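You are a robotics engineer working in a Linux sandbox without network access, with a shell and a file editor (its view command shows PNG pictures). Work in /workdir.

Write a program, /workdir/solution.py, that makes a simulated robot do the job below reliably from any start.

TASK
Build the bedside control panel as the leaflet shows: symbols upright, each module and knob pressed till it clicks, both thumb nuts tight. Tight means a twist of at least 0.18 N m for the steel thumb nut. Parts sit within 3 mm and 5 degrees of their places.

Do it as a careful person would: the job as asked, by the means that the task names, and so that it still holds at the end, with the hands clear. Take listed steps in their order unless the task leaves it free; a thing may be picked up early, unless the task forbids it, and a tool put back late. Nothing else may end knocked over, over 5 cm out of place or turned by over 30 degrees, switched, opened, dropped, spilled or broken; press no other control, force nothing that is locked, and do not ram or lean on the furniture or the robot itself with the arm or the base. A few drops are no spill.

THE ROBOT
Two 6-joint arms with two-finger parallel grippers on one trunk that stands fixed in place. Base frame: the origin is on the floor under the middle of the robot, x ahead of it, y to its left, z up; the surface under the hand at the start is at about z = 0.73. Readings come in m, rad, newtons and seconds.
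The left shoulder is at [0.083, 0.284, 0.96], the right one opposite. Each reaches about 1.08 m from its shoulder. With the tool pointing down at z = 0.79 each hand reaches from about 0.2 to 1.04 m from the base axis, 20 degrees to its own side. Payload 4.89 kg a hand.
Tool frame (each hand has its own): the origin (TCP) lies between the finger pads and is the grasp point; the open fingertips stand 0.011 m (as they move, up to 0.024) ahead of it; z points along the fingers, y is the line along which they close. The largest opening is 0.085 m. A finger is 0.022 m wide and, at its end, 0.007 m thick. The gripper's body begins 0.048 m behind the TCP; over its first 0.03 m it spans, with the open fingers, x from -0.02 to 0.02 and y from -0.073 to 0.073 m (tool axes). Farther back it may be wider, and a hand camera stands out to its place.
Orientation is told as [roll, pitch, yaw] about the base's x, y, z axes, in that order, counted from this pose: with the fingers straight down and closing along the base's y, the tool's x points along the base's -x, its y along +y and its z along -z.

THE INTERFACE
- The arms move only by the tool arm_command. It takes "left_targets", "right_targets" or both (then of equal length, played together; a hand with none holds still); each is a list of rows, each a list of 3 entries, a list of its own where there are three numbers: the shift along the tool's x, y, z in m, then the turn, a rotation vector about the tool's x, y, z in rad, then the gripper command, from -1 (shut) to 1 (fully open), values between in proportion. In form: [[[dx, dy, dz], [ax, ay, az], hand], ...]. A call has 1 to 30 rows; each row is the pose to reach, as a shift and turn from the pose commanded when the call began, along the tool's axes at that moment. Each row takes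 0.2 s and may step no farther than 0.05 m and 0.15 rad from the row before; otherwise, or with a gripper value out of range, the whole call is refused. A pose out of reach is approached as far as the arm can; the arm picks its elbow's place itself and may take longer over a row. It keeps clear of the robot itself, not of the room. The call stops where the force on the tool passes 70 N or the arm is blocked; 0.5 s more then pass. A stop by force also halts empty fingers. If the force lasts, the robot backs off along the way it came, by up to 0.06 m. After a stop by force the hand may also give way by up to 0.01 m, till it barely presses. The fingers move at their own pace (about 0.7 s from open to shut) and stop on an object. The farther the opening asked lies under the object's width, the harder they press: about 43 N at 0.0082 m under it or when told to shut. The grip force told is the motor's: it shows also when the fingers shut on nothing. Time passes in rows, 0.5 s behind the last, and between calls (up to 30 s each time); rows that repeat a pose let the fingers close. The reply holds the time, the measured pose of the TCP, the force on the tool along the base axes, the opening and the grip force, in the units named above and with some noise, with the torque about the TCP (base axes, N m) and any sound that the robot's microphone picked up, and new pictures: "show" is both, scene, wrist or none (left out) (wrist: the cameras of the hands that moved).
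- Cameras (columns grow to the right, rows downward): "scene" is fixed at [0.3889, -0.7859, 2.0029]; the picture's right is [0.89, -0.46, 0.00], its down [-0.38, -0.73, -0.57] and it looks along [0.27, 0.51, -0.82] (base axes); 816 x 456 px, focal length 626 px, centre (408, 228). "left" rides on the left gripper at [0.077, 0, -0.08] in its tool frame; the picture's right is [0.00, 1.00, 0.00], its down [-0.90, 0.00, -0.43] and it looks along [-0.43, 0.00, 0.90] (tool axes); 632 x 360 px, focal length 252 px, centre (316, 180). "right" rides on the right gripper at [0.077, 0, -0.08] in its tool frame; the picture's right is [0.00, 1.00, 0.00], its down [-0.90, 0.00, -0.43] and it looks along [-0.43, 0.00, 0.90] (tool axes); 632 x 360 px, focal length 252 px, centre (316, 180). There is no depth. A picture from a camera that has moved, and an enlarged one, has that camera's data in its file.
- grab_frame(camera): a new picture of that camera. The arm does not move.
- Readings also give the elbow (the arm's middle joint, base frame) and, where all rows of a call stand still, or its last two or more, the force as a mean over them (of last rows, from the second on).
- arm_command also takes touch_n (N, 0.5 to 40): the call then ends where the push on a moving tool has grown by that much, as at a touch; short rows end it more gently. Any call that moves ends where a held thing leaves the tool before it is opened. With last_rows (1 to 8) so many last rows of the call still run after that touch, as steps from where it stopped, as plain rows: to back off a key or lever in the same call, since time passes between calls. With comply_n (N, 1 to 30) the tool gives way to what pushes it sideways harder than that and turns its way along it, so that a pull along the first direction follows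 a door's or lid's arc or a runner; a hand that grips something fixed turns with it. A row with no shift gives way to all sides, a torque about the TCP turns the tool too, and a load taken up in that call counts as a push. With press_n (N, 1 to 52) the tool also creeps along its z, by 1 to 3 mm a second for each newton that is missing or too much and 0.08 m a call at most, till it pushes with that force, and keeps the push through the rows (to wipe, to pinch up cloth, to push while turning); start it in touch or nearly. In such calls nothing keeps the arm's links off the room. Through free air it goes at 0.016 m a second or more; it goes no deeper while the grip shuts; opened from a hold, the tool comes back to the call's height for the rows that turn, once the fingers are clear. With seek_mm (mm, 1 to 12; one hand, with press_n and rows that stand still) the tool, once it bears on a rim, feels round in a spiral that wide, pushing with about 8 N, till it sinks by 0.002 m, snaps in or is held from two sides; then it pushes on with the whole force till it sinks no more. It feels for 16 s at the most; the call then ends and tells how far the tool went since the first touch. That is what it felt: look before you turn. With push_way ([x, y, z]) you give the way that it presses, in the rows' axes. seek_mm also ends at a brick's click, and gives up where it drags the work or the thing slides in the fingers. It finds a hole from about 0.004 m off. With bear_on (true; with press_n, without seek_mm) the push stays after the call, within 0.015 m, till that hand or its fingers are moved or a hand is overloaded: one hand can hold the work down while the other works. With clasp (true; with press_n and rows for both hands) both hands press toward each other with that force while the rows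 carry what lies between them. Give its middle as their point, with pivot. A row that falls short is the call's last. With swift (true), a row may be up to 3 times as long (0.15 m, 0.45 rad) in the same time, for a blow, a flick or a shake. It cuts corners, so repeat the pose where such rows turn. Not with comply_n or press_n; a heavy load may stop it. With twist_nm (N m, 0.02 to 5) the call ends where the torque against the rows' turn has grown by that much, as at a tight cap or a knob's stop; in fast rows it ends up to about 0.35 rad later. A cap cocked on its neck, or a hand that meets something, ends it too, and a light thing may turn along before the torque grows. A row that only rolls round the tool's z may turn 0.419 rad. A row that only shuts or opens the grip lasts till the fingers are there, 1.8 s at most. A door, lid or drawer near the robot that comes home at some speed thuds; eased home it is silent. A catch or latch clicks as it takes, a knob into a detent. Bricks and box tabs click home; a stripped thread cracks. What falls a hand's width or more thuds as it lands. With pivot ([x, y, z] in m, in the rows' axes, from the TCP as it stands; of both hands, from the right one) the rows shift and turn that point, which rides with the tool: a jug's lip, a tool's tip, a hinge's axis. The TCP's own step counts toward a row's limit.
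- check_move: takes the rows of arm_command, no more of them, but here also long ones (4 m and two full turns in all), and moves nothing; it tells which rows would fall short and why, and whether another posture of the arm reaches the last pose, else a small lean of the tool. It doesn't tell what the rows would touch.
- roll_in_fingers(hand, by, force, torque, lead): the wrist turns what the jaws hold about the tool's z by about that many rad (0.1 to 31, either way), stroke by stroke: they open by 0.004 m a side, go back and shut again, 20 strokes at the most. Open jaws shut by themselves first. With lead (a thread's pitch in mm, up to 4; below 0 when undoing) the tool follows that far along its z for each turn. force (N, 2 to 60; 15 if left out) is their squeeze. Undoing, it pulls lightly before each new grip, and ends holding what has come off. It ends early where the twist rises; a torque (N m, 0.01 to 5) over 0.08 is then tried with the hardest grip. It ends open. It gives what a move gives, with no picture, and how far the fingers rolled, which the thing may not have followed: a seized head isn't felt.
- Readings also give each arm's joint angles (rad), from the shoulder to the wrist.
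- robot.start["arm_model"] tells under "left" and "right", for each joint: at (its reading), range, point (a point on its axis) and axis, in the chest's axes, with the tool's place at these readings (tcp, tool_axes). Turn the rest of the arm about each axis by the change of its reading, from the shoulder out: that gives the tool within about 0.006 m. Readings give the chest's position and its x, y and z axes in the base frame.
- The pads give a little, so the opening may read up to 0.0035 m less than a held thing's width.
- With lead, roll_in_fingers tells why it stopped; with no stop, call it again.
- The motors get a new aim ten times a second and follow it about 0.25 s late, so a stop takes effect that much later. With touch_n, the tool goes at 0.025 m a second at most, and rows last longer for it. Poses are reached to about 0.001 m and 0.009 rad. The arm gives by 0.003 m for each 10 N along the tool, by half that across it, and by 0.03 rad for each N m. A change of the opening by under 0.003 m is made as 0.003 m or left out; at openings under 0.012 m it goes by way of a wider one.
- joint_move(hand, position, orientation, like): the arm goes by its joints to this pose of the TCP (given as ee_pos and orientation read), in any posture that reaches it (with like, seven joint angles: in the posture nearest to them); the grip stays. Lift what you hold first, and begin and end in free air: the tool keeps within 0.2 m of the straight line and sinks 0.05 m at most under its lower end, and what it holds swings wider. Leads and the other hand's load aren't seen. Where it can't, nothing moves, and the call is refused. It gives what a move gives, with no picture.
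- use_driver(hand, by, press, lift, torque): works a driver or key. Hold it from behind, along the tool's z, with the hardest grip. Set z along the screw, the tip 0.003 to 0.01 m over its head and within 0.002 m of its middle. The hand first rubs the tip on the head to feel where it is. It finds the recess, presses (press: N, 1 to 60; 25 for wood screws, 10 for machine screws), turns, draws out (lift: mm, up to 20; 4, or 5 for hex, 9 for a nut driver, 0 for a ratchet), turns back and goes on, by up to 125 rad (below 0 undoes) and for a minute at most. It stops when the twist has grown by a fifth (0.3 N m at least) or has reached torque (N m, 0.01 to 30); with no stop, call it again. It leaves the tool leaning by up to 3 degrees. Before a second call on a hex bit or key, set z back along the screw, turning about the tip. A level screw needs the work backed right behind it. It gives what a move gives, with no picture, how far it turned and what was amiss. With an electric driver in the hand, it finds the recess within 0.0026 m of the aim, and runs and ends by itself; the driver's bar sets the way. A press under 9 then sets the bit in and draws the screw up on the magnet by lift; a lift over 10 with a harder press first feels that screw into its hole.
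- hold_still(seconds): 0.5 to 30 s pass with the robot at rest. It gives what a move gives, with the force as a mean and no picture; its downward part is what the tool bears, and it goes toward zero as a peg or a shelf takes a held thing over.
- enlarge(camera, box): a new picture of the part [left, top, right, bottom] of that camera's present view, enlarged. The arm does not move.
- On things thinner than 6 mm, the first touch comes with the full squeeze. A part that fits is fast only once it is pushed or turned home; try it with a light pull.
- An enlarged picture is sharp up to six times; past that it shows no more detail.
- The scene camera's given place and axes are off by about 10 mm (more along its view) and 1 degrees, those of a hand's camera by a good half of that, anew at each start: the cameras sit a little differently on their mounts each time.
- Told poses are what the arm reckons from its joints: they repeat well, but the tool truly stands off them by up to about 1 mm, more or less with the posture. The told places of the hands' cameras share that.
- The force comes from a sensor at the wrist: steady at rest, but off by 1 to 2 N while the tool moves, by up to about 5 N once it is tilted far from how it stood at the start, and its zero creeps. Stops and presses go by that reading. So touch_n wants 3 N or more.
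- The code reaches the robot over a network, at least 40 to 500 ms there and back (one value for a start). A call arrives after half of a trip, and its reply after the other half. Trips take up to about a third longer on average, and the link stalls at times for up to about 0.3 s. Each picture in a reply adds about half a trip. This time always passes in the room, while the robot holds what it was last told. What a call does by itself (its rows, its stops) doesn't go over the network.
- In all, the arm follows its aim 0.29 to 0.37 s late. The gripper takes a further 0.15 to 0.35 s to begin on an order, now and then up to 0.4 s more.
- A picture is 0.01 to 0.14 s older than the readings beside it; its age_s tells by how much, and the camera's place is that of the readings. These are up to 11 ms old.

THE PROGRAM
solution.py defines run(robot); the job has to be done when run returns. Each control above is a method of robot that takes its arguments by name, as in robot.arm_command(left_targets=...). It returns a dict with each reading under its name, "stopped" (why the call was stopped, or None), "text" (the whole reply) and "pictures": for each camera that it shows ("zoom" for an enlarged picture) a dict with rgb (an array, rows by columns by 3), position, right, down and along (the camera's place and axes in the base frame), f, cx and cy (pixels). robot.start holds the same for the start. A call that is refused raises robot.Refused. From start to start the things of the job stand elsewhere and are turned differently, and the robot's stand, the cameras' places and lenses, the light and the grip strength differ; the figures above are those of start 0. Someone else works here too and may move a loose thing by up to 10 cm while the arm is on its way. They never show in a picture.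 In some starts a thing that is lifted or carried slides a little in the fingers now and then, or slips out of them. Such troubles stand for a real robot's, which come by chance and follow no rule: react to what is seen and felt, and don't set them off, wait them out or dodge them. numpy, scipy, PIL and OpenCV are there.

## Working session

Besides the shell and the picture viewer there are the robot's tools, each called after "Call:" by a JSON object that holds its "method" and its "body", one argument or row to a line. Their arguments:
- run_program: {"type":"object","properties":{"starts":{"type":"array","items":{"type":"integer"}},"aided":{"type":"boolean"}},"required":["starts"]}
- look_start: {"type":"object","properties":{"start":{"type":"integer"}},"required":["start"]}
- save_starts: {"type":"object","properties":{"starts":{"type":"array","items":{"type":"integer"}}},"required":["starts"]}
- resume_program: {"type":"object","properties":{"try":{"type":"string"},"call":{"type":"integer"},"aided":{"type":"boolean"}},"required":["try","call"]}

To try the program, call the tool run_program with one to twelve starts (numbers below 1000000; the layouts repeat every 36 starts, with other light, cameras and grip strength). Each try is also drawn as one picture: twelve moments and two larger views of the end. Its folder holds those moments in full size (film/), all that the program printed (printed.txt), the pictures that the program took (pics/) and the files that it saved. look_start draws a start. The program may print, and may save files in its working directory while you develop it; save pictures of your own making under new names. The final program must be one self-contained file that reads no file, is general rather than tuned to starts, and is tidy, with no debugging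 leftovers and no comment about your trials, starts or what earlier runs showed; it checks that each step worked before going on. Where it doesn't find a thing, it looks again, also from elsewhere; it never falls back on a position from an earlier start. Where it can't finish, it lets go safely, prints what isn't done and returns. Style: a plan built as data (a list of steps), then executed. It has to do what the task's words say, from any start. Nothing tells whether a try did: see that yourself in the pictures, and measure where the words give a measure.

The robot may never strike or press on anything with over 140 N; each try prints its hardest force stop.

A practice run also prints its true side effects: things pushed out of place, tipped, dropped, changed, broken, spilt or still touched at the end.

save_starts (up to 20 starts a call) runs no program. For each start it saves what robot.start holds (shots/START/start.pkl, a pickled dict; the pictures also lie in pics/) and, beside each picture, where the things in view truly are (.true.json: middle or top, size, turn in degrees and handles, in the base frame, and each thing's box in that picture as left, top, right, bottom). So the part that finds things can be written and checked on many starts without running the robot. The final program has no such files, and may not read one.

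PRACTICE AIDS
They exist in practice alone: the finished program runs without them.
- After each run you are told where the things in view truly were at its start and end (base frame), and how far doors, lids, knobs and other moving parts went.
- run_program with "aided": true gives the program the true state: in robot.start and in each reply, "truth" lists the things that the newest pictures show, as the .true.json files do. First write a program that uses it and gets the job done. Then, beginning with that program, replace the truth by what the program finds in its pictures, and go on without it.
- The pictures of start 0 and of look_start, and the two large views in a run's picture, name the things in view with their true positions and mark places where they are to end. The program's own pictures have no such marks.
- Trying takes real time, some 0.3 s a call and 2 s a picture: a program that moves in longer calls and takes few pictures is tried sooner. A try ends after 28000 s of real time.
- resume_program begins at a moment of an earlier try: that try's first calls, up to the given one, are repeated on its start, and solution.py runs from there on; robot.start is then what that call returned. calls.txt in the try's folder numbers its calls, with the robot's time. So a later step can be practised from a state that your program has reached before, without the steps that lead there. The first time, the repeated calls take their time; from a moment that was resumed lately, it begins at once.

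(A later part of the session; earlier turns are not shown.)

Call:
{"method": "run_program", "body": {
  "starts": [200,201,205,180,181,182,185,196,202,206]
}}

```text
start 200: the program ran to its end; ended at 1192 s after 574 calls; force stops 0; side effects: none; picture: runs/034_start200/film.png
truly, at the start (base frame, m): bedside panel base middle [0.682, -0.068, 0.752], turned -90.0 degrees; face plate middle [0.903, -0.459, 0.743], turned -54.0 degrees; reading lamp switch middle [0.707, 0.186, 0.741], turned 92.0 degrees; ceiling light switch middle [0.476, 0.272, 0.741], turned 162.0 degrees; master switch middle [0.95, 0.269, 0.741], turned 91.0 degrees; night light switch middle [0.614, 0.104, 0.741], turned 90.0 degrees; privacy switch middle [0.854, -0.045, 0.741], turned -166.0 degrees; maid call switch middle [0.689, 0.323, 0.741], turned -113.0 degrees; ceiling light switch middle [0.599, 0.229, 0.741], turned -55.0 degrees; reading lamp switch middle [0.844, 0.247, 0.741], turned 8.0 degrees; thermostat module middle [0.603, 0.161, 0.748], turned 83.0 degrees; thermostat knob middle [0.524, -0.043, 0.738], turned -143.0 degrees; socket module middle [0.521, 0.062, 0.744], turned 100.0 degrees; charger module middle [0.768, 0.407, 0.744], turned -121.0 degrees; fan speed module middle [0.778, 0.31, 0.748], turned -92.0 degrees; fan speed knob middle [0.665, -0.319, 0.738], turned 60.0 degrees
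truly, at the end (base frame, m): bedside panel base middle [0.682, -0.068, 0.752], turned -90.0 degrees; face plate middle [0.682, -0.068, 0.769], turned -90.0 degrees; reading lamp switch middle [0.648, 0.021, 0.756], turned -90.0 degrees; ceiling light switch middle [0.648, -0.132, 0.756], turned -90.0 degrees; master switch middle [0.648, -0.03, 0.756], turned -90.0 degrees; night light switch middle [0.648, -0.055, 0.756], turned -90.0 degrees; privacy switch middle [0.648, -0.081, 0.756], turned -90.0 degrees; maid call switch middle [0.648, -0.106, 0.756], turned -90.0 degrees; ceiling light switch middle [0.648, -0.004, 0.756], turned -90.0 degrees; reading lamp switch middle [0.648, -0.157, 0.756], turned -90.0 degrees; thermostat module middle [0.716, 0.009, 0.76], turned -91.0 degrees; thermostat knob middle [0.716, 0.009, 0.778], turned -151.0 degrees; socket module middle [0.716, -0.042, 0.757], turned 90.0 degrees; charger module middle [0.716, -0.093, 0.756], turned -90.0 degrees; fan speed module middle [0.716, -0.144, 0.76], turned -90.0 degrees; fan speed knob middle [0.716, -0.144, 0.778], turned 64.0 degrees
Trying again: the steel thumb nut is no longer where it was.
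The panel is built.

start 201: the program ran to its end; ended at 1476 s after 578 calls; force stops 0; side effects: none; picture: runs/034_start201/film.png
truly, at the start (base frame, m): bedside panel base middle [0.534, -0.058, 0.752], turned 6.0 degrees; face plate middle [0.664, -0.469, 0.743], turned -29.0 degrees; reading lamp switch middle [0.442, 0.072, 0.741], turned -77.0 degrees; ceiling light switch middle [0.52, 0.224, 0.741], turned 81.0 degrees; master switch middle [0.818, 0.244, 0.741], turned -129.0 degrees; night light switch middle [0.703, 0.082, 0.741], turned 96.0 degrees; privacy switch middle [0.764, -0.104, 0.741], turned -147.0 degrees; maid call switch middle [0.409, 0.124, 0.741], turned -87.0 degrees; ceiling light switch middle [0.416, 0.261, 0.741], turned -65.0 degrees; reading lamp switch middle [0.71, 0.326, 0.741], turned 34.0 degrees; thermostat module middle [0.523, 0.129, 0.748], turned 48.0 degrees; thermostat knob middle [0.59, -0.237, 0.738], turned -149.0 degrees; socket module middle [0.676, 0.195, 0.744], turned -94.0 degrees; charger module middle [0.621, 0.274, 0.744], turned -22.0 degrees; fan speed module middle [0.749, -0.005, 0.748], turned 102.0 degrees; fan speed knob middle [0.742, -0.172, 0.738], turned 2.0 degrees
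truly, at the end (base frame, m): bedside panel base middle [0.534, -0.058, 0.752], turned 6.0 degrees; face plate middle [0.533, -0.058, 0.769], turned 6.0 degrees; reading lamp switch middle [0.448, -0.1, 0.756], turned 5.0 degrees; ceiling light switch middle [0.474, -0.098, 0.756], turned 6.0 degrees; master switch middle [0.499, -0.095, 0.756], turned 6.0 degrees; night light switch middle [0.525, -0.093, 0.756], turned 6.0 degrees; privacy switch middle [0.55, -0.09, 0.756], turned 6.0 degrees; maid call switch middle [0.575, -0.088, 0.756], turned 6.0 degrees; ceiling light switch middle [0.601, -0.085, 0.756], turned 6.0 degrees; reading lamp switch middle [0.626, -0.083, 0.756], turned 5.0 degrees; thermostat module middle [0.454, -0.031, 0.76], turned 6.0 degrees; thermostat knob middle [0.454, -0.031, 0.778], turned -119.0 degrees; socket module middle [0.505, -0.026, 0.756], turned -175.0 degrees; charger module middle [0.556, -0.021, 0.756], turned 6.0 degrees; fan speed module middle [0.607, -0.016, 0.76], turned 6.0 degrees; fan speed knob middle [0.607, -0.016, 0.778], turned 13.0 degrees
Trying again: the socket module is no longer where it was.
Trying again: the privacy switch slipped out of the fingers.
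The panel is built.

start 205: the program ran to its end; ended at 1113 s after 545 calls; force stops 0; side effects: none; picture: runs/034_start205/film.png
truly, at the start (base frame, m): bedside panel base middle [0.682, -0.068, 0.752], turned -90.0 degrees; face plate middle [0.721, -0.471, 0.743], turned -148.0 degrees; reading lamp switch middle [0.626, 0.108, 0.741], turned 96.0 degrees; ceiling light switch middle [0.79, 0.18, 0.741], turned 158.0 degrees; master switch middle [0.756, 0.111, 0.741], turned -76.0 degrees; night light switch middle [0.716, 0.21, 0.741], turned 43.0 degrees; privacy switch middle [0.964, 0.227, 0.741], turned -132.0 degrees; maid call switch middle [0.474, 0.056, 0.741], turned 105.0 degrees; ceiling light switch middle [0.637, 0.301, 0.741], turned 92.0 degrees; reading lamp switch middle [0.98, 0.316, 0.741], turned -14.0 degrees; thermostat module middle [0.765, 0.44, 0.748], turned 150.0 degrees; thermostat knob middle [0.659, -0.279, 0.738], turned -176.0 degrees; socket module middle [0.565, 0.323, 0.744], turned -7.0 degrees; charger module middle [0.857, 0.009, 0.744], turned 72.0 degrees; fan speed module middle [0.812, -0.087, 0.748], turned -176.0 degrees; fan speed knob middle [0.797, -0.144, 0.738], turned 170.0 degrees
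truly, at the end (base frame, m): bedside panel base middle [0.682, -0.068, 0.752], turned -90.0 degrees; face plate middle [0.682, -0.067, 0.769], turned -90.0 degrees; reading lamp switch middle [0.648, 0.022, 0.756], turned -90.0 degrees; ceiling light switch middle [0.648, -0.004, 0.756], turned -90.0 degrees; master switch middle [0.648, -0.029, 0.756], turned -90.0 degrees; night light switch middle [0.648, -0.055, 0.756], turned -90.0 degrees; privacy switch middle [0.648, -0.08, 0.756], turned -90.0 degrees; maid call switch middle [0.648, -0.106, 0.756], turned -90.0 degrees; ceiling light switch middle [0.648, -0.131, 0.756], turned -90.0 degrees; reading lamp switch middle [0.648, -0.157, 0.756], turned -90.0 degrees; thermostat module middle [0.716, 0.009, 0.76], turned -90.0 degrees; thermostat knob middle [0.716, 0.009, 0.778], turned -146.0 degrees; socket module middle [0.716, -0.042, 0.756], turned -90.0 degrees; charger module middle [0.716, -0.093, 0.756], turned -90.0 degrees; fan speed module middle [0.716, -0.144, 0.76], turned -90.0 degrees; fan speed knob middle [0.716, -0.144, 0.778], turned 176.0 degrees
The panel is built.

start 180: the program ran to its end; ended at 1276 s after 584 calls; force stops 0; side effects: none; picture: runs/034_start180/film.png
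truly, at the start (base frame, m): bedside panel base middle [0.675, -0.075, 0.752], turned -113.0 degrees; face plate middle [0.834, -0.457, 0.743], turned 3.0 degrees; reading lamp switch middle [0.904, 0.159, 0.741], turned -101.0 degrees; ceiling light switch middle [0.911, 0.211, 0.741], turned -83.0 degrees; master switch middle [0.737, 0.268, 0.741], turned 61.0 degrees; night light switch middle [0.974, 0.17, 0.741], turned 143.0 degrees; privacy switch middle [0.766, 0.171, 0.741], turned -6.0 degrees; maid call switch middle [0.8, 0.426, 0.741], turned 149.0 degrees; ceiling light switch middle [0.931, 0.288, 0.741], turned -127.0 degrees; reading lamp switch middle [0.872, 0.431, 0.741], turned -128.0 degrees; thermostat module middle [1.007, 0.289, 0.748], turned -142.0 degrees; thermostat knob middle [0.662, -0.343, 0.738], turned 170.0 degrees; socket module middle [0.673, 0.169, 0.744], turned 110.0 degrees; charger module middle [0.731, 0.347, 0.744], turned -173.0 degrees; fan speed module middle [0.873, 0.079, 0.748], turned 111.0 degrees; fan speed knob middle [0.929, -0.016, 0.738], turned -107.0 degrees
truly, at the end (base frame, m): bedside panel base middle [0.674, -0.074, 0.752], turned -113.0 degrees; face plate middle [0.674, -0.074, 0.769], turned 68.0 degrees; reading lamp switch middle [0.677, 0.021, 0.756], turned -113.0 degrees; ceiling light switch middle [0.667, -0.002, 0.756], turned -113.0 degrees; master switch middle [0.657, -0.026, 0.756], turned -113.0 degrees; night light switch middle [0.648, -0.049, 0.756], turned -113.0 degrees; privacy switch middle [0.638, -0.073, 0.756], turned -113.0 degrees; maid call switch middle [0.628, -0.097, 0.756], turned -112.0 degrees; ceiling light switch middle [0.618, -0.12, 0.756], turned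 -113.0 degrees; reading lamp switch middle [0.608, -0.144, 0.756], turned -113.0 degrees; thermostat module middle [0.735, -0.017, 0.76], turned -113.0 degrees; thermostat knob middle [0.735, -0.017, 0.778], turned -154.0 degrees; socket module middle [0.715, -0.064, 0.756], turned 67.0 degrees; charger module middle [0.696, -0.111, 0.756], turned -112.0 degrees; fan speed module middle [0.676, -0.158, 0.76], turned -112.0 degrees; fan speed knob middle [0.676, -0.158, 0.778], turned -98.0 degrees
Trying again: the reading lamp switch keeps showing differently.
The panel is built.

start 181: the program ran to its end; ended at 1544 s after 631 calls; force stops 0; side effects: none; picture: runs/034_start181/film.png
truly, at the start (base frame, m): bedside panel base middle [0.867, 0.001, 0.752], turned -98.0 degrees; face plate middle [0.936, -0.365, 0.743], turned -130.0 degrees; reading lamp switch middle [1.002, 0.038, 0.741], turned 48.0 degrees; ceiling light switch middle [0.795, 0.467, 0.741], turned -7.0 degrees; master switch middle [0.626, 0.044, 0.741], turned -35.0 degrees; night light switch middle [0.718, 0.334, 0.741], turned 71.0 degrees; privacy switch middle [0.882, 0.533, 0.741], turned -137.0 degrees; maid call switch middle [0.884, 0.226, 0.741], turned -65.0 degrees; ceiling light switch middle [0.952, 0.421, 0.741], turned -110.0 degrees; reading lamp switch middle [0.804, 0.344, 0.741], turned -7.0 degrees; thermostat module middle [0.767, 0.262, 0.748], turned -103.0 degrees; thermostat knob middle [0.733, -0.245, 0.738], turned -15.0 degrees; socket module middle [0.722, 0.459, 0.744], turned 123.0 degrees; charger module middle [0.87, 0.39, 0.744], turned 66.0 degrees; fan speed module middle [0.996, 0.237, 0.748], turned 143.0 degrees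; fan speed knob middle [0.69, 0.128, 0.738], turned -167.0 degrees
truly, at the end (base frame, m): bedside panel base middle [0.814, 0.002, 0.752], turned -97.0 degrees; face plate middle [0.814, 0.003, 0.769], turned -97.0 degrees; reading lamp switch middle [0.792, 0.095, 0.756], turned -97.0 degrees; ceiling light switch middle [0.772, -0.057, 0.756], turned -97.0 degrees; master switch middle [0.786, 0.044, 0.756], turned -97.0 degrees; night light switch middle [0.782, 0.019, 0.756], turned -97.0 degrees; privacy switch middle [0.779, -0.006, 0.756], turned -97.0 degrees; maid call switch middle [0.776, -0.032, 0.756], turned -97.0 degrees; ceiling light switch middle [0.789, 0.069, 0.756], turned -97.0 degrees; reading lamp switch middle [0.769, -0.082, 0.756], turned -97.0 degrees; thermostat module middle [0.858, 0.073, 0.76], turned -97.0 degrees; thermostat knob middle [0.858, 0.073, 0.778], turned 10.0 degrees; socket module middle [0.851, 0.023, 0.756], turned 83.0 degrees; charger module middle [0.845, -0.028, 0.756], turned -97.0 degrees; fan speed module middle [0.838, -0.078, 0.76], turned -97.0 degrees; fan speed knob middle [0.838, -0.078, 0.778], turned 179.0 degrees
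Trying again: the privacy switch is no longer where it was.
Trying again: the fingers missed the fan speed knob.
The panel is built.

start 182: the program ran to its end; ended at 1721 s after 691 calls; force stops 0; side effects: none; picture: runs/034_start182/film.png
truly, at the start (base frame, m): bedside panel base middle [0.605, -0.001, 0.752], turned 8.0 degrees; face plate middle [0.871, -0.474, 0.743], turned 128.0 degrees; reading lamp switch middle [0.67, 0.309, 0.741], turned -83.0 degrees; ceiling light switch middle [0.858, 0.247, 0.741], turned 121.0 degrees; master switch middle [0.774, 0.22, 0.741], turned 178.0 degrees; night light switch middle [0.87, 0.331, 0.741], turned -42.0 degrees; privacy switch middle [0.643, 0.127, 0.741], turned 103.0 degrees; maid call switch middle [0.749, -0.169, 0.741], turned 132.0 degrees; ceiling light switch middle [0.804, 0.025, 0.741], turned -178.0 degrees; reading lamp switch middle [0.717, 0.251, 0.741], turned 81.0 degrees; thermostat module middle [0.885, 0.093, 0.748], turned -133.0 degrees; thermostat knob middle [0.641, -0.299, 0.738], turned 146.0 degrees; socket module middle [0.899, -0.038, 0.744], turned 69.0 degrees; charger module middle [0.561, 0.157, 0.744], turned -12.0 degrees; fan speed module middle [0.648, -0.175, 0.748], turned -103.0 degrees; fan speed knob middle [0.88, -0.108, 0.738], turned 79.0 degrees
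truly, at the end (base frame, m): bedside panel base middle [0.605, -0.002, 0.752], turned 7.0 degrees; face plate middle [0.605, -0.001, 0.769], turned -173.0 degrees; reading lamp switch middle [0.698, -0.024, 0.756], turned 7.0 degrees; ceiling light switch middle [0.672, -0.027, 0.756], turned 7.0 degrees; master switch middle [0.571, -0.041, 0.756], turned 7.0 degrees; night light switch middle [0.597, -0.037, 0.756], turned 8.0 degrees; privacy switch middle [0.622, -0.034, 0.756], turned 7.0 degrees; maid call switch middle [0.647, -0.031, 0.756], turned 7.0 degrees; ceiling light switch middle [0.546, -0.044, 0.756], turned 7.0 degrees; reading lamp switch middle [0.521, -0.047, 0.756], turned 7.0 degrees; thermostat module middle [0.525, 0.022, 0.76], turned 8.0 degrees; thermostat knob middle [0.525, 0.022, 0.778], turned 153.0 degrees; socket module middle [0.575, 0.029, 0.756], turned 7.0 degrees; charger module middle [0.626, 0.035, 0.756], turned 8.0 degrees; fan speed module middle [0.676, 0.042, 0.76], turned 7.0 degrees; fan speed knob middle [0.676, 0.042, 0.778], turned 87.0 degrees
Trying again: the ceiling light switch is no longer where it was.
Trying again: the ceiling light switch does not show on its seat.
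Trying again: a stray part could not be lifted.
Trying again: the face plate did not go down.
Trying again: the face plate slipped out of the fingers.
The panel is built.

start 185: the program ran to its end; ended at 1205 s after 586 calls; force stops 0; side effects: none; picture: runs/034_start185/film.png
truly, at the start (base frame, m): bedside panel base middle [0.87, -0.023, 0.752], turned -172.0 degrees; face plate middle [0.759, -0.43, 0.743], turned -36.0 degrees; reading lamp switch middle [0.68, -0.001, 0.741], turned 168.0 degrees; ceiling light switch middle [0.759, 0.104, 0.741], turned -101.0 degrees; master switch middle [0.749, 0.246, 0.741], turned -62.0 degrees; night light switch middle [0.893, 0.271, 0.741], turned -36.0 degrees; privacy switch middle [1.045, 0.348, 0.741], turned -177.0 degrees; maid call switch middle [0.829, 0.442, 0.741], turned 28.0 degrees; ceiling light switch middle [0.827, 0.3, 0.744], turned -80.0 degrees; reading lamp switch middle [0.935, 0.359, 0.741], turned -112.0 degrees; thermostat module middle [0.648, 0.27, 0.748], turned -40.0 degrees; thermostat knob middle [0.62, -0.235, 0.738], turned 57.0 degrees; socket module middle [0.984, 0.195, 0.744], turned 34.0 degrees; charger module middle [1.005, 0.424, 0.744], turned 111.0 degrees; fan speed module middle [0.863, 0.19, 0.748], turned -164.0 degrees; fan speed knob middle [0.824, -0.205, 0.738], turned 15.0 degrees
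truly, at the end (base frame, m): bedside panel base middle [0.753, -0.06, 0.752], turned -170.0 degrees; face plate middle [0.754, -0.06, 0.769], turned 9.0 degrees; reading lamp switch middle [0.66, -0.042, 0.756], turned -170.0 degrees; ceiling light switch middle [0.685, -0.038, 0.756], turned -171.0 degrees; master switch middle [0.785, -0.021, 0.756], turned -171.0 degrees; night light switch middle [0.76, -0.025, 0.756], turned -170.0 degrees; privacy switch middle [0.735, -0.029, 0.756], turned -170.0 degrees; maid call switch middle [0.71, -0.033, 0.756], turned -170.0 degrees; ceiling light switch middle [0.81, -0.016, 0.756], turned -170.0 degrees; reading lamp switch middle [0.836, -0.012, 0.756], turned -170.0 degrees; thermostat module middle [0.834, -0.081, 0.76], turned -169.0 degrees; thermostat knob middle [0.834, -0.081, 0.778], turned 95.0 degrees; socket module middle [0.784, -0.09, 0.756], turned 9.0 degrees; charger module middle [0.734, -0.098, 0.756], turned -170.0 degrees; fan speed module middle [0.684, -0.107, 0.761], turned -170.0 degrees; fan speed knob middle [0.684, -0.107, 0.779], turned 23.0 degrees
Trying again: the reading lamp switch is no longer where it was.
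The panel is built.

start 196: the program ran to its end; ended at 1218 s after 590 calls; force stops 0; side effects: none; picture: runs/034_start196/film.png
truly, at the start (base frame, m): bedside panel base middle [0.64, -0.066, 0.752], turned 42.0 degrees; face plate middle [0.799, -0.425, 0.743], turned 166.0 degrees; reading lamp switch middle [0.844, -0.086, 0.741], turned -30.0 degrees; ceiling light switch middle [0.601, 0.145, 0.741], turned -75.0 degrees; master switch middle [0.91, 0.391, 0.741], turned 136.0 degrees; night light switch middle [0.883, 0.17, 0.741], turned -177.0 degrees; privacy switch middle [0.725, 0.165, 0.741], turned -173.0 degrees; maid call switch middle [0.785, 0.254, 0.741], turned 84.0 degrees; ceiling light switch middle [0.702, 0.276, 0.741], turned -53.0 degrees; reading lamp switch middle [0.838, 0.325, 0.741], turned -100.0 degrees; thermostat module middle [0.84, 0.077, 0.748], turned -27.0 degrees; thermostat knob middle [0.614, -0.257, 0.738], turned -102.0 degrees; socket module middle [1.067, 0.247, 0.744], turned -93.0 degrees; charger module middle [0.96, 0.304, 0.744], turned 97.0 degrees; fan speed module middle [0.961, -0.035, 0.748], turned -106.0 degrees; fan speed knob middle [0.971, -0.12, 0.738], turned 79.0 degrees
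truly, at the end (base frame, m): bedside panel base middle [0.64, -0.066, 0.752], turned 41.0 degrees; face plate middle [0.64, -0.067, 0.769], turned -139.0 degrees; reading lamp switch middle [0.596, -0.151, 0.756], turned 41.0 degrees; ceiling light switch middle [0.615, -0.134, 0.756], turned 41.0 degrees; master switch middle [0.634, -0.117, 0.756], turned 41.0 degrees; night light switch middle [0.653, -0.1, 0.756], turned 41.0 degrees; privacy switch middle [0.672, -0.083, 0.756], turned 41.0 degrees; maid call switch middle [0.692, -0.067, 0.756], turned 41.0 degrees; ceiling light switch middle [0.711, -0.05, 0.756], turned 42.0 degrees; reading lamp switch middle [0.73, -0.033, 0.756], turned 41.0 degrees; thermostat module middle [0.561, -0.091, 0.76], turned 41.0 degrees; thermostat knob middle [0.561, -0.091, 0.778], turned -61.0 degrees; socket module middle [0.599, -0.058, 0.756], turned -139.0 degrees; charger module middle [0.637, -0.024, 0.756], turned 41.0 degrees; fan speed module middle [0.675, 0.01, 0.76], turned 41.0 degrees; fan speed knob middle [0.675, 0.01, 0.778], turned 58.0 degrees
Trying again: the night light switch is no longer where it was.
The panel is built.

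start 202: the program ran to its end; ended at 1084 s after 536 calls; force stops 0; side effects: none; picture: runs/034_start202/film.png
truly, at the start (base frame, m): bedside panel base middle [0.682, -0.068, 0.752], turned -90.0 degrees; face plate middle [0.734, -0.472, 0.743], turned -34.0 degrees; reading lamp switch middle [0.829, -0.046, 0.741], turned -3.0 degrees; ceiling light switch middle [0.467, 0.273, 0.741], turned 96.0 degrees; master switch middle [0.745, 0.229, 0.741], turned 147.0 degrees; night light switch middle [0.834, 0.269, 0.741], turned 73.0 degrees; privacy switch middle [0.543, -0.038, 0.741], turned -89.0 degrees; maid call switch middle [0.611, 0.106, 0.741], turned 81.0 degrees; ceiling light switch middle [0.534, 0.363, 0.741], turned -11.0 degrees; reading lamp switch middle [0.666, 0.159, 0.741], turned -73.0 degrees; thermostat module middle [0.726, 0.301, 0.748], turned 23.0 degrees; thermostat knob middle [0.659, -0.294, 0.738], turned 86.0 degrees; socket module middle [0.823, -0.189, 0.744], turned 44.0 degrees; charger module middle [0.57, 0.224, 0.744], turned 5.0 degrees; fan speed module middle [0.884, 0.152, 0.748], turned -88.0 degrees; fan speed knob middle [0.714, -0.259, 0.738], turned 130.0 degrees
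truly, at the end (base frame, m): bedside panel base middle [0.682, -0.068, 0.752], turned -90.0 degrees; face plate middle [0.682, -0.069, 0.769], turned -90.0 degrees; reading lamp switch middle [0.649, 0.021, 0.756], turned -90.0 degrees; ceiling light switch middle [0.649, -0.004, 0.756], turned -90.0 degrees; master switch middle [0.648, -0.03, 0.756], turned -91.0 degrees; night light switch middle [0.648, -0.055, 0.756], turned -89.0 degrees; privacy switch middle [0.648, -0.081, 0.756], turned -90.0 degrees; maid call switch middle [0.648, -0.106, 0.756], turned -91.0 degrees; ceiling light switch middle [0.648, -0.132, 0.756], turned -90.0 degrees; reading lamp switch middle [0.648, -0.157, 0.756], turned -90.0 degrees; thermostat module middle [0.717, 0.008, 0.76], turned -91.0 degrees; thermostat knob middle [0.717, 0.008, 0.778], turned 86.0 degrees; socket module middle [0.716, -0.043, 0.756], turned 90.0 degrees; charger module middle [0.716, -0.094, 0.756], turned -90.0 degrees; fan speed module middle [0.716, -0.145, 0.76], turned -90.0 degrees; fan speed knob middle [0.716, -0.145, 0.778], turned 67.0 degrees
The panel is built.

start 206: the program ran to its end; ended at 1278 s after 613 calls; force stops 0; side effects: none; picture: runs/034_start206/film.png
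truly, at the start (base frame, m): bedside panel base middle [0.723, -0.077, 0.752], turned 179.0 degrees; face plate middle [0.823, -0.387, 0.743], turned -172.0 degrees; reading lamp switch middle [0.858, 0.148, 0.741], turned -44.0 degrees; ceiling light switch middle [1.094, 0.294, 0.741], turned 137.0 degrees; master switch middle [0.619, 0.37, 0.741], turned -131.0 degrees; night light switch middle [0.635, 0.059, 0.741], turned -115.0 degrees; privacy switch middle [0.737, 0.066, 0.741], turned 114.0 degrees; maid call switch middle [0.951, -0.052, 0.741], turned -118.0 degrees; ceiling light switch middle [0.804, 0.264, 0.741], turned -33.0 degrees; reading lamp switch middle [0.59, 0.217, 0.741], turned 20.0 degrees; thermostat module middle [0.986, 0.469, 0.748], turned 52.0 degrees; thermostat knob middle [0.86, -0.234, 0.738], turned 3.0 degrees; socket module middle [0.949, 0.215, 0.744], turned 179.0 degrees; charger module middle [0.903, 0.402, 0.744], turned 2.0 degrees; fan speed module middle [0.925, -0.156, 0.748], turned -11.0 degrees; fan speed knob middle [0.95, 0.013, 0.738], turned 156.0 degrees
truly, at the end (base frame, m): bedside panel base middle [0.723, -0.077, 0.752], turned 179.0 degrees; face plate middle [0.723, -0.077, 0.769], turned 179.0 degrees; reading lamp switch middle [0.634, -0.041, 0.756], turned 180.0 degrees; ceiling light switch middle [0.66, -0.042, 0.756], turned 179.0 degrees; master switch middle [0.762, -0.043, 0.756], turned 179.0 degrees; night light switch middle [0.736, -0.043, 0.756], turned 179.0 degrees; privacy switch middle [0.711, -0.042, 0.756], turned 179.0 degrees; maid call switch middle [0.685, -0.042, 0.756], turned 179.0 degrees; ceiling light switch middle [0.787, -0.044, 0.756], turned 179.0 degrees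; reading lamp switch middle [0.813, -0.044, 0.756], turned 179.0 degrees; thermostat module middle [0.799, -0.112, 0.76], turned 179.0 degrees; thermostat knob middle [0.799, -0.112, 0.778], turned -25.0 degrees; socket module middle [0.748, -0.111, 0.756], turned 179.0 degrees; charger module middle [0.697, -0.11, 0.756], turned 179.0 degrees; fan speed module middle [0.646, -0.109, 0.761], turned 179.0 degrees; fan speed knob middle [0.646, -0.109, 0.779], turned -175.0 degrees
The panel is built.
```

```bash
cd /workdir; python dev/au.py '034*'; grep -l "leant" runs/034*/log.txt runs/034*/printed.txt
```

```text
034_start180 no click: [] nuts: ['| 0.15 0.26 0.27 0.34 0.4 0.44', '| 0.19 0.22 0.3 0.38 0.46 0.48'] []
      141 the reading lamp switch keeps showing differently
034_start181 no click: [] nuts: ['| 0.18 0.27 0.32 0.37 0.4 0.35 0.32', '| 0.19 0.27 0.31 0.33 0.38 0.37 0.28 0.26'] []
      275 the privacy switch is no longer where it was; 594 the fingers missed the fan speed knob
034_start182 no click: [] nuts: ['| 0.2 0.26 0.25 0.32 0.4 0.46', '| 0.23 0.28 0.36 0.37 0.42 0.49 0.58'] []
      352 the ceiling light switch is no longer where it was; 394 the ceiling light switch does not show on its seat; 424 a stray part could not be lifted; 494 the face plate did not go down ; 496 the face plate slipped out of the fingers
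034_start185 no click: [] nuts: ['| 0.23 0.29 0.31 0.35 0.46 0.36 0.36', '| 0.17 0.18 0.25 0.36 0.43 0.46'] []
      166 the reading lamp switch is no longer where it was
034_start196 no click: [] nuts: ['| 0.21 0.31 0.31 0.4 0.43 0.53', '| 0.23 0.29 0.31 0.39 0.4'] []
      240 the night light switch is no longer where it was
034_start200 no click: [] nuts: ['| 0.25 0.33 0.32 0.38 0.43 0.5', '| 0.25 0.34 0.36'] []
      403 the steel thumb nut is no longer where it was
034_start201 no click: [] nuts: ['| 0.26 0.28 0.32 0.4 0.46 0.46', '| 0.21 0.26 0.27 0.41 0.42'] []
      76 the socket module is no longer where it was; 262 the privacy switch slipped out of the fingers
034_start202 no click: [] nuts: ['| 0.21 0.25 0.33 0.32 0.39 0.37 0.35 0.26 0.27', '| 0.23 0.23 0.29 0.34 0.38 0.45 0.43'] []
034_start205 no click: [] nuts: ['| 0.21 0.28 0.3 0.34 0.42 0.48', '| 0.22 0.24 0.28 0.38 0.39 0.46'] []
034_start206 no click: [] nuts: ['| 0.21 0.28 0.31 0.36 0.44 0.5', '| 0.25 0.3 0.36 0.36 0.48 0.5'] []
runs/034_start185/log.txt
```

View /workdir/runs/034_start182/film.png

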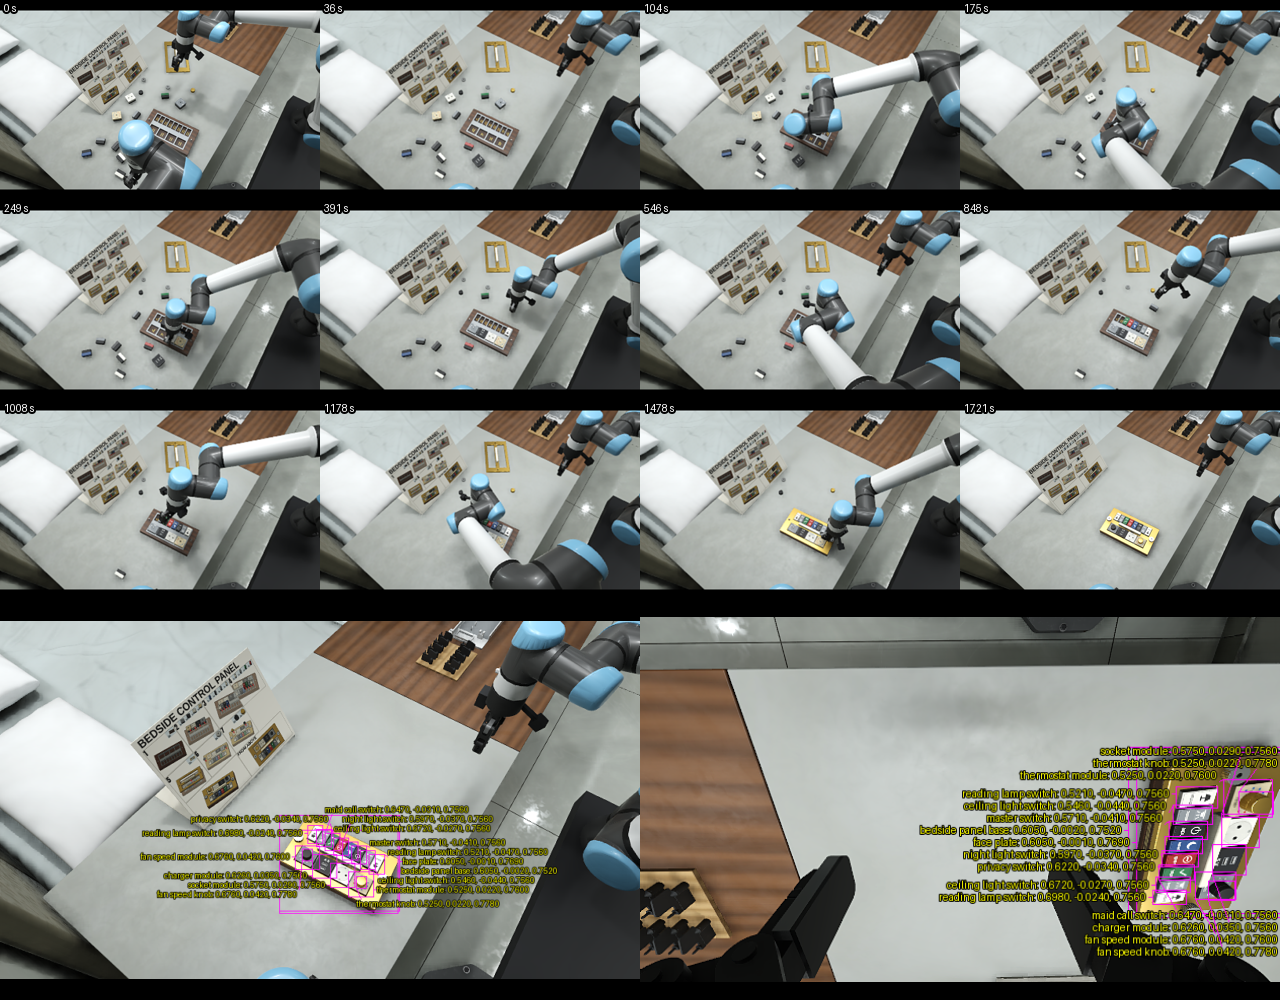

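```bash
cd /workdir; grep -n -B8 -A4 "leant" runs/034_start185/log.txt | cut -c1-330
```

```text
29-[61 140]     lower from [ -0.3  -0.3 -65.1] short 0.6 off [0.5 0.1] 0.5 deg
30-[62 142]     r {} [0.6882, -0.0016, 0.7569] F [0.4, 1.2, 2.3] Tz 0.1 w 0.0445   
31-[63 144]   picked reading lamp switch right cost 1.6 hold z [-0.87  0.   -0.5 ] y [0. 1. 0.] up [0. 0. 1.]
32-[65 147]    measure_load SWITCH sup 0.85 d [-0.3 -0.1  4.7] w [ 0.2 -4.1 -0. ] (0.6248 0.0997 0.8073)
33-[65 147]    measure_load SWITCH sup 0.83 d [-0.4 -0.5  1.7] w [0.1 6.5 0.1] (0.6247 0.1002 0.8103)
34-[65 147]    measure_load SWITCH sup 0.95 d [-3.2 -1.1 -2.2] w [ 0.6  1.7 -0. ] (0.6220 0.1012 0.8142)
35-[65 147]    measure_load SWITCH sup 0.95 d [-3.2 -1.1 -2.2] w [0.5 1.7 0. ] (0.6220 0.1012 0.8142)
36-[65 147]    measure_load SWITCH sup 0.93 d [-3.3  0.1 -2.2] w [ 0.3  1.7 -0. ] (0.6218 0.1001 0.8143)
37:[66 151]     r {'touch_n': 4} [0.6073, 0.104, 0.7656] F [1.8, -2.3, -2.5] Tz 0.21 w 0.0445 stopped in row 18 (right hand): the arm was blocked (forearm on something outside); the commanded pose is now the measured one  ['the right forearm leant on something, up to 82 N', 'hardest press of base, trunk or arm so far: 81 N']
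38-[66 151]     lower from [ -0.8   0.4 -70.4] short 13.7 off [0.3 0.9] 0.6 deg
39:[67 153]     r {} [0.6079, 0.1048, 0.7666] F [1.5, -1.5, -2.4] Tz 0.13 w 0.0523   ['the right forearm leant on something, up to 47 N', 'hardest press of base, trunk or arm so far: 81 N']
40:[68 154]     r {} [0.6086, 0.1044, 0.8155] F [1.9, -1.2, -3.0] Tz 0.08 w 0.0523   ['the right forearm leant on something, up to 32 N', 'hardest press of base, trunk or arm so far: 81 N']
41-[68 154]   set down (0.6250 0.1000 0.7421)
42-[69 159]     r {} [0.4648, -0.335, 0.9889] F [0.1, 0.9, 0.2] Tz -0.02 w 0.0523   ['hardest press of base, trunk or arm so far: 81 N']
43-[70 160]     r {} [0.4503, -0.3705, 1.0] F [0.4, 1.0, 0.1] Tz 0.0 w 0.0523   ['hardest press of base, trunk or arm so far: 81 N']
44-[71 164]     l {} [0.8389, 0.0087, 0.8225] F [-0.2, -0.2, 0.2] Tz 0.01 w 0.014   ['hardest press of base, trunk or arm so far: 81 N']
```

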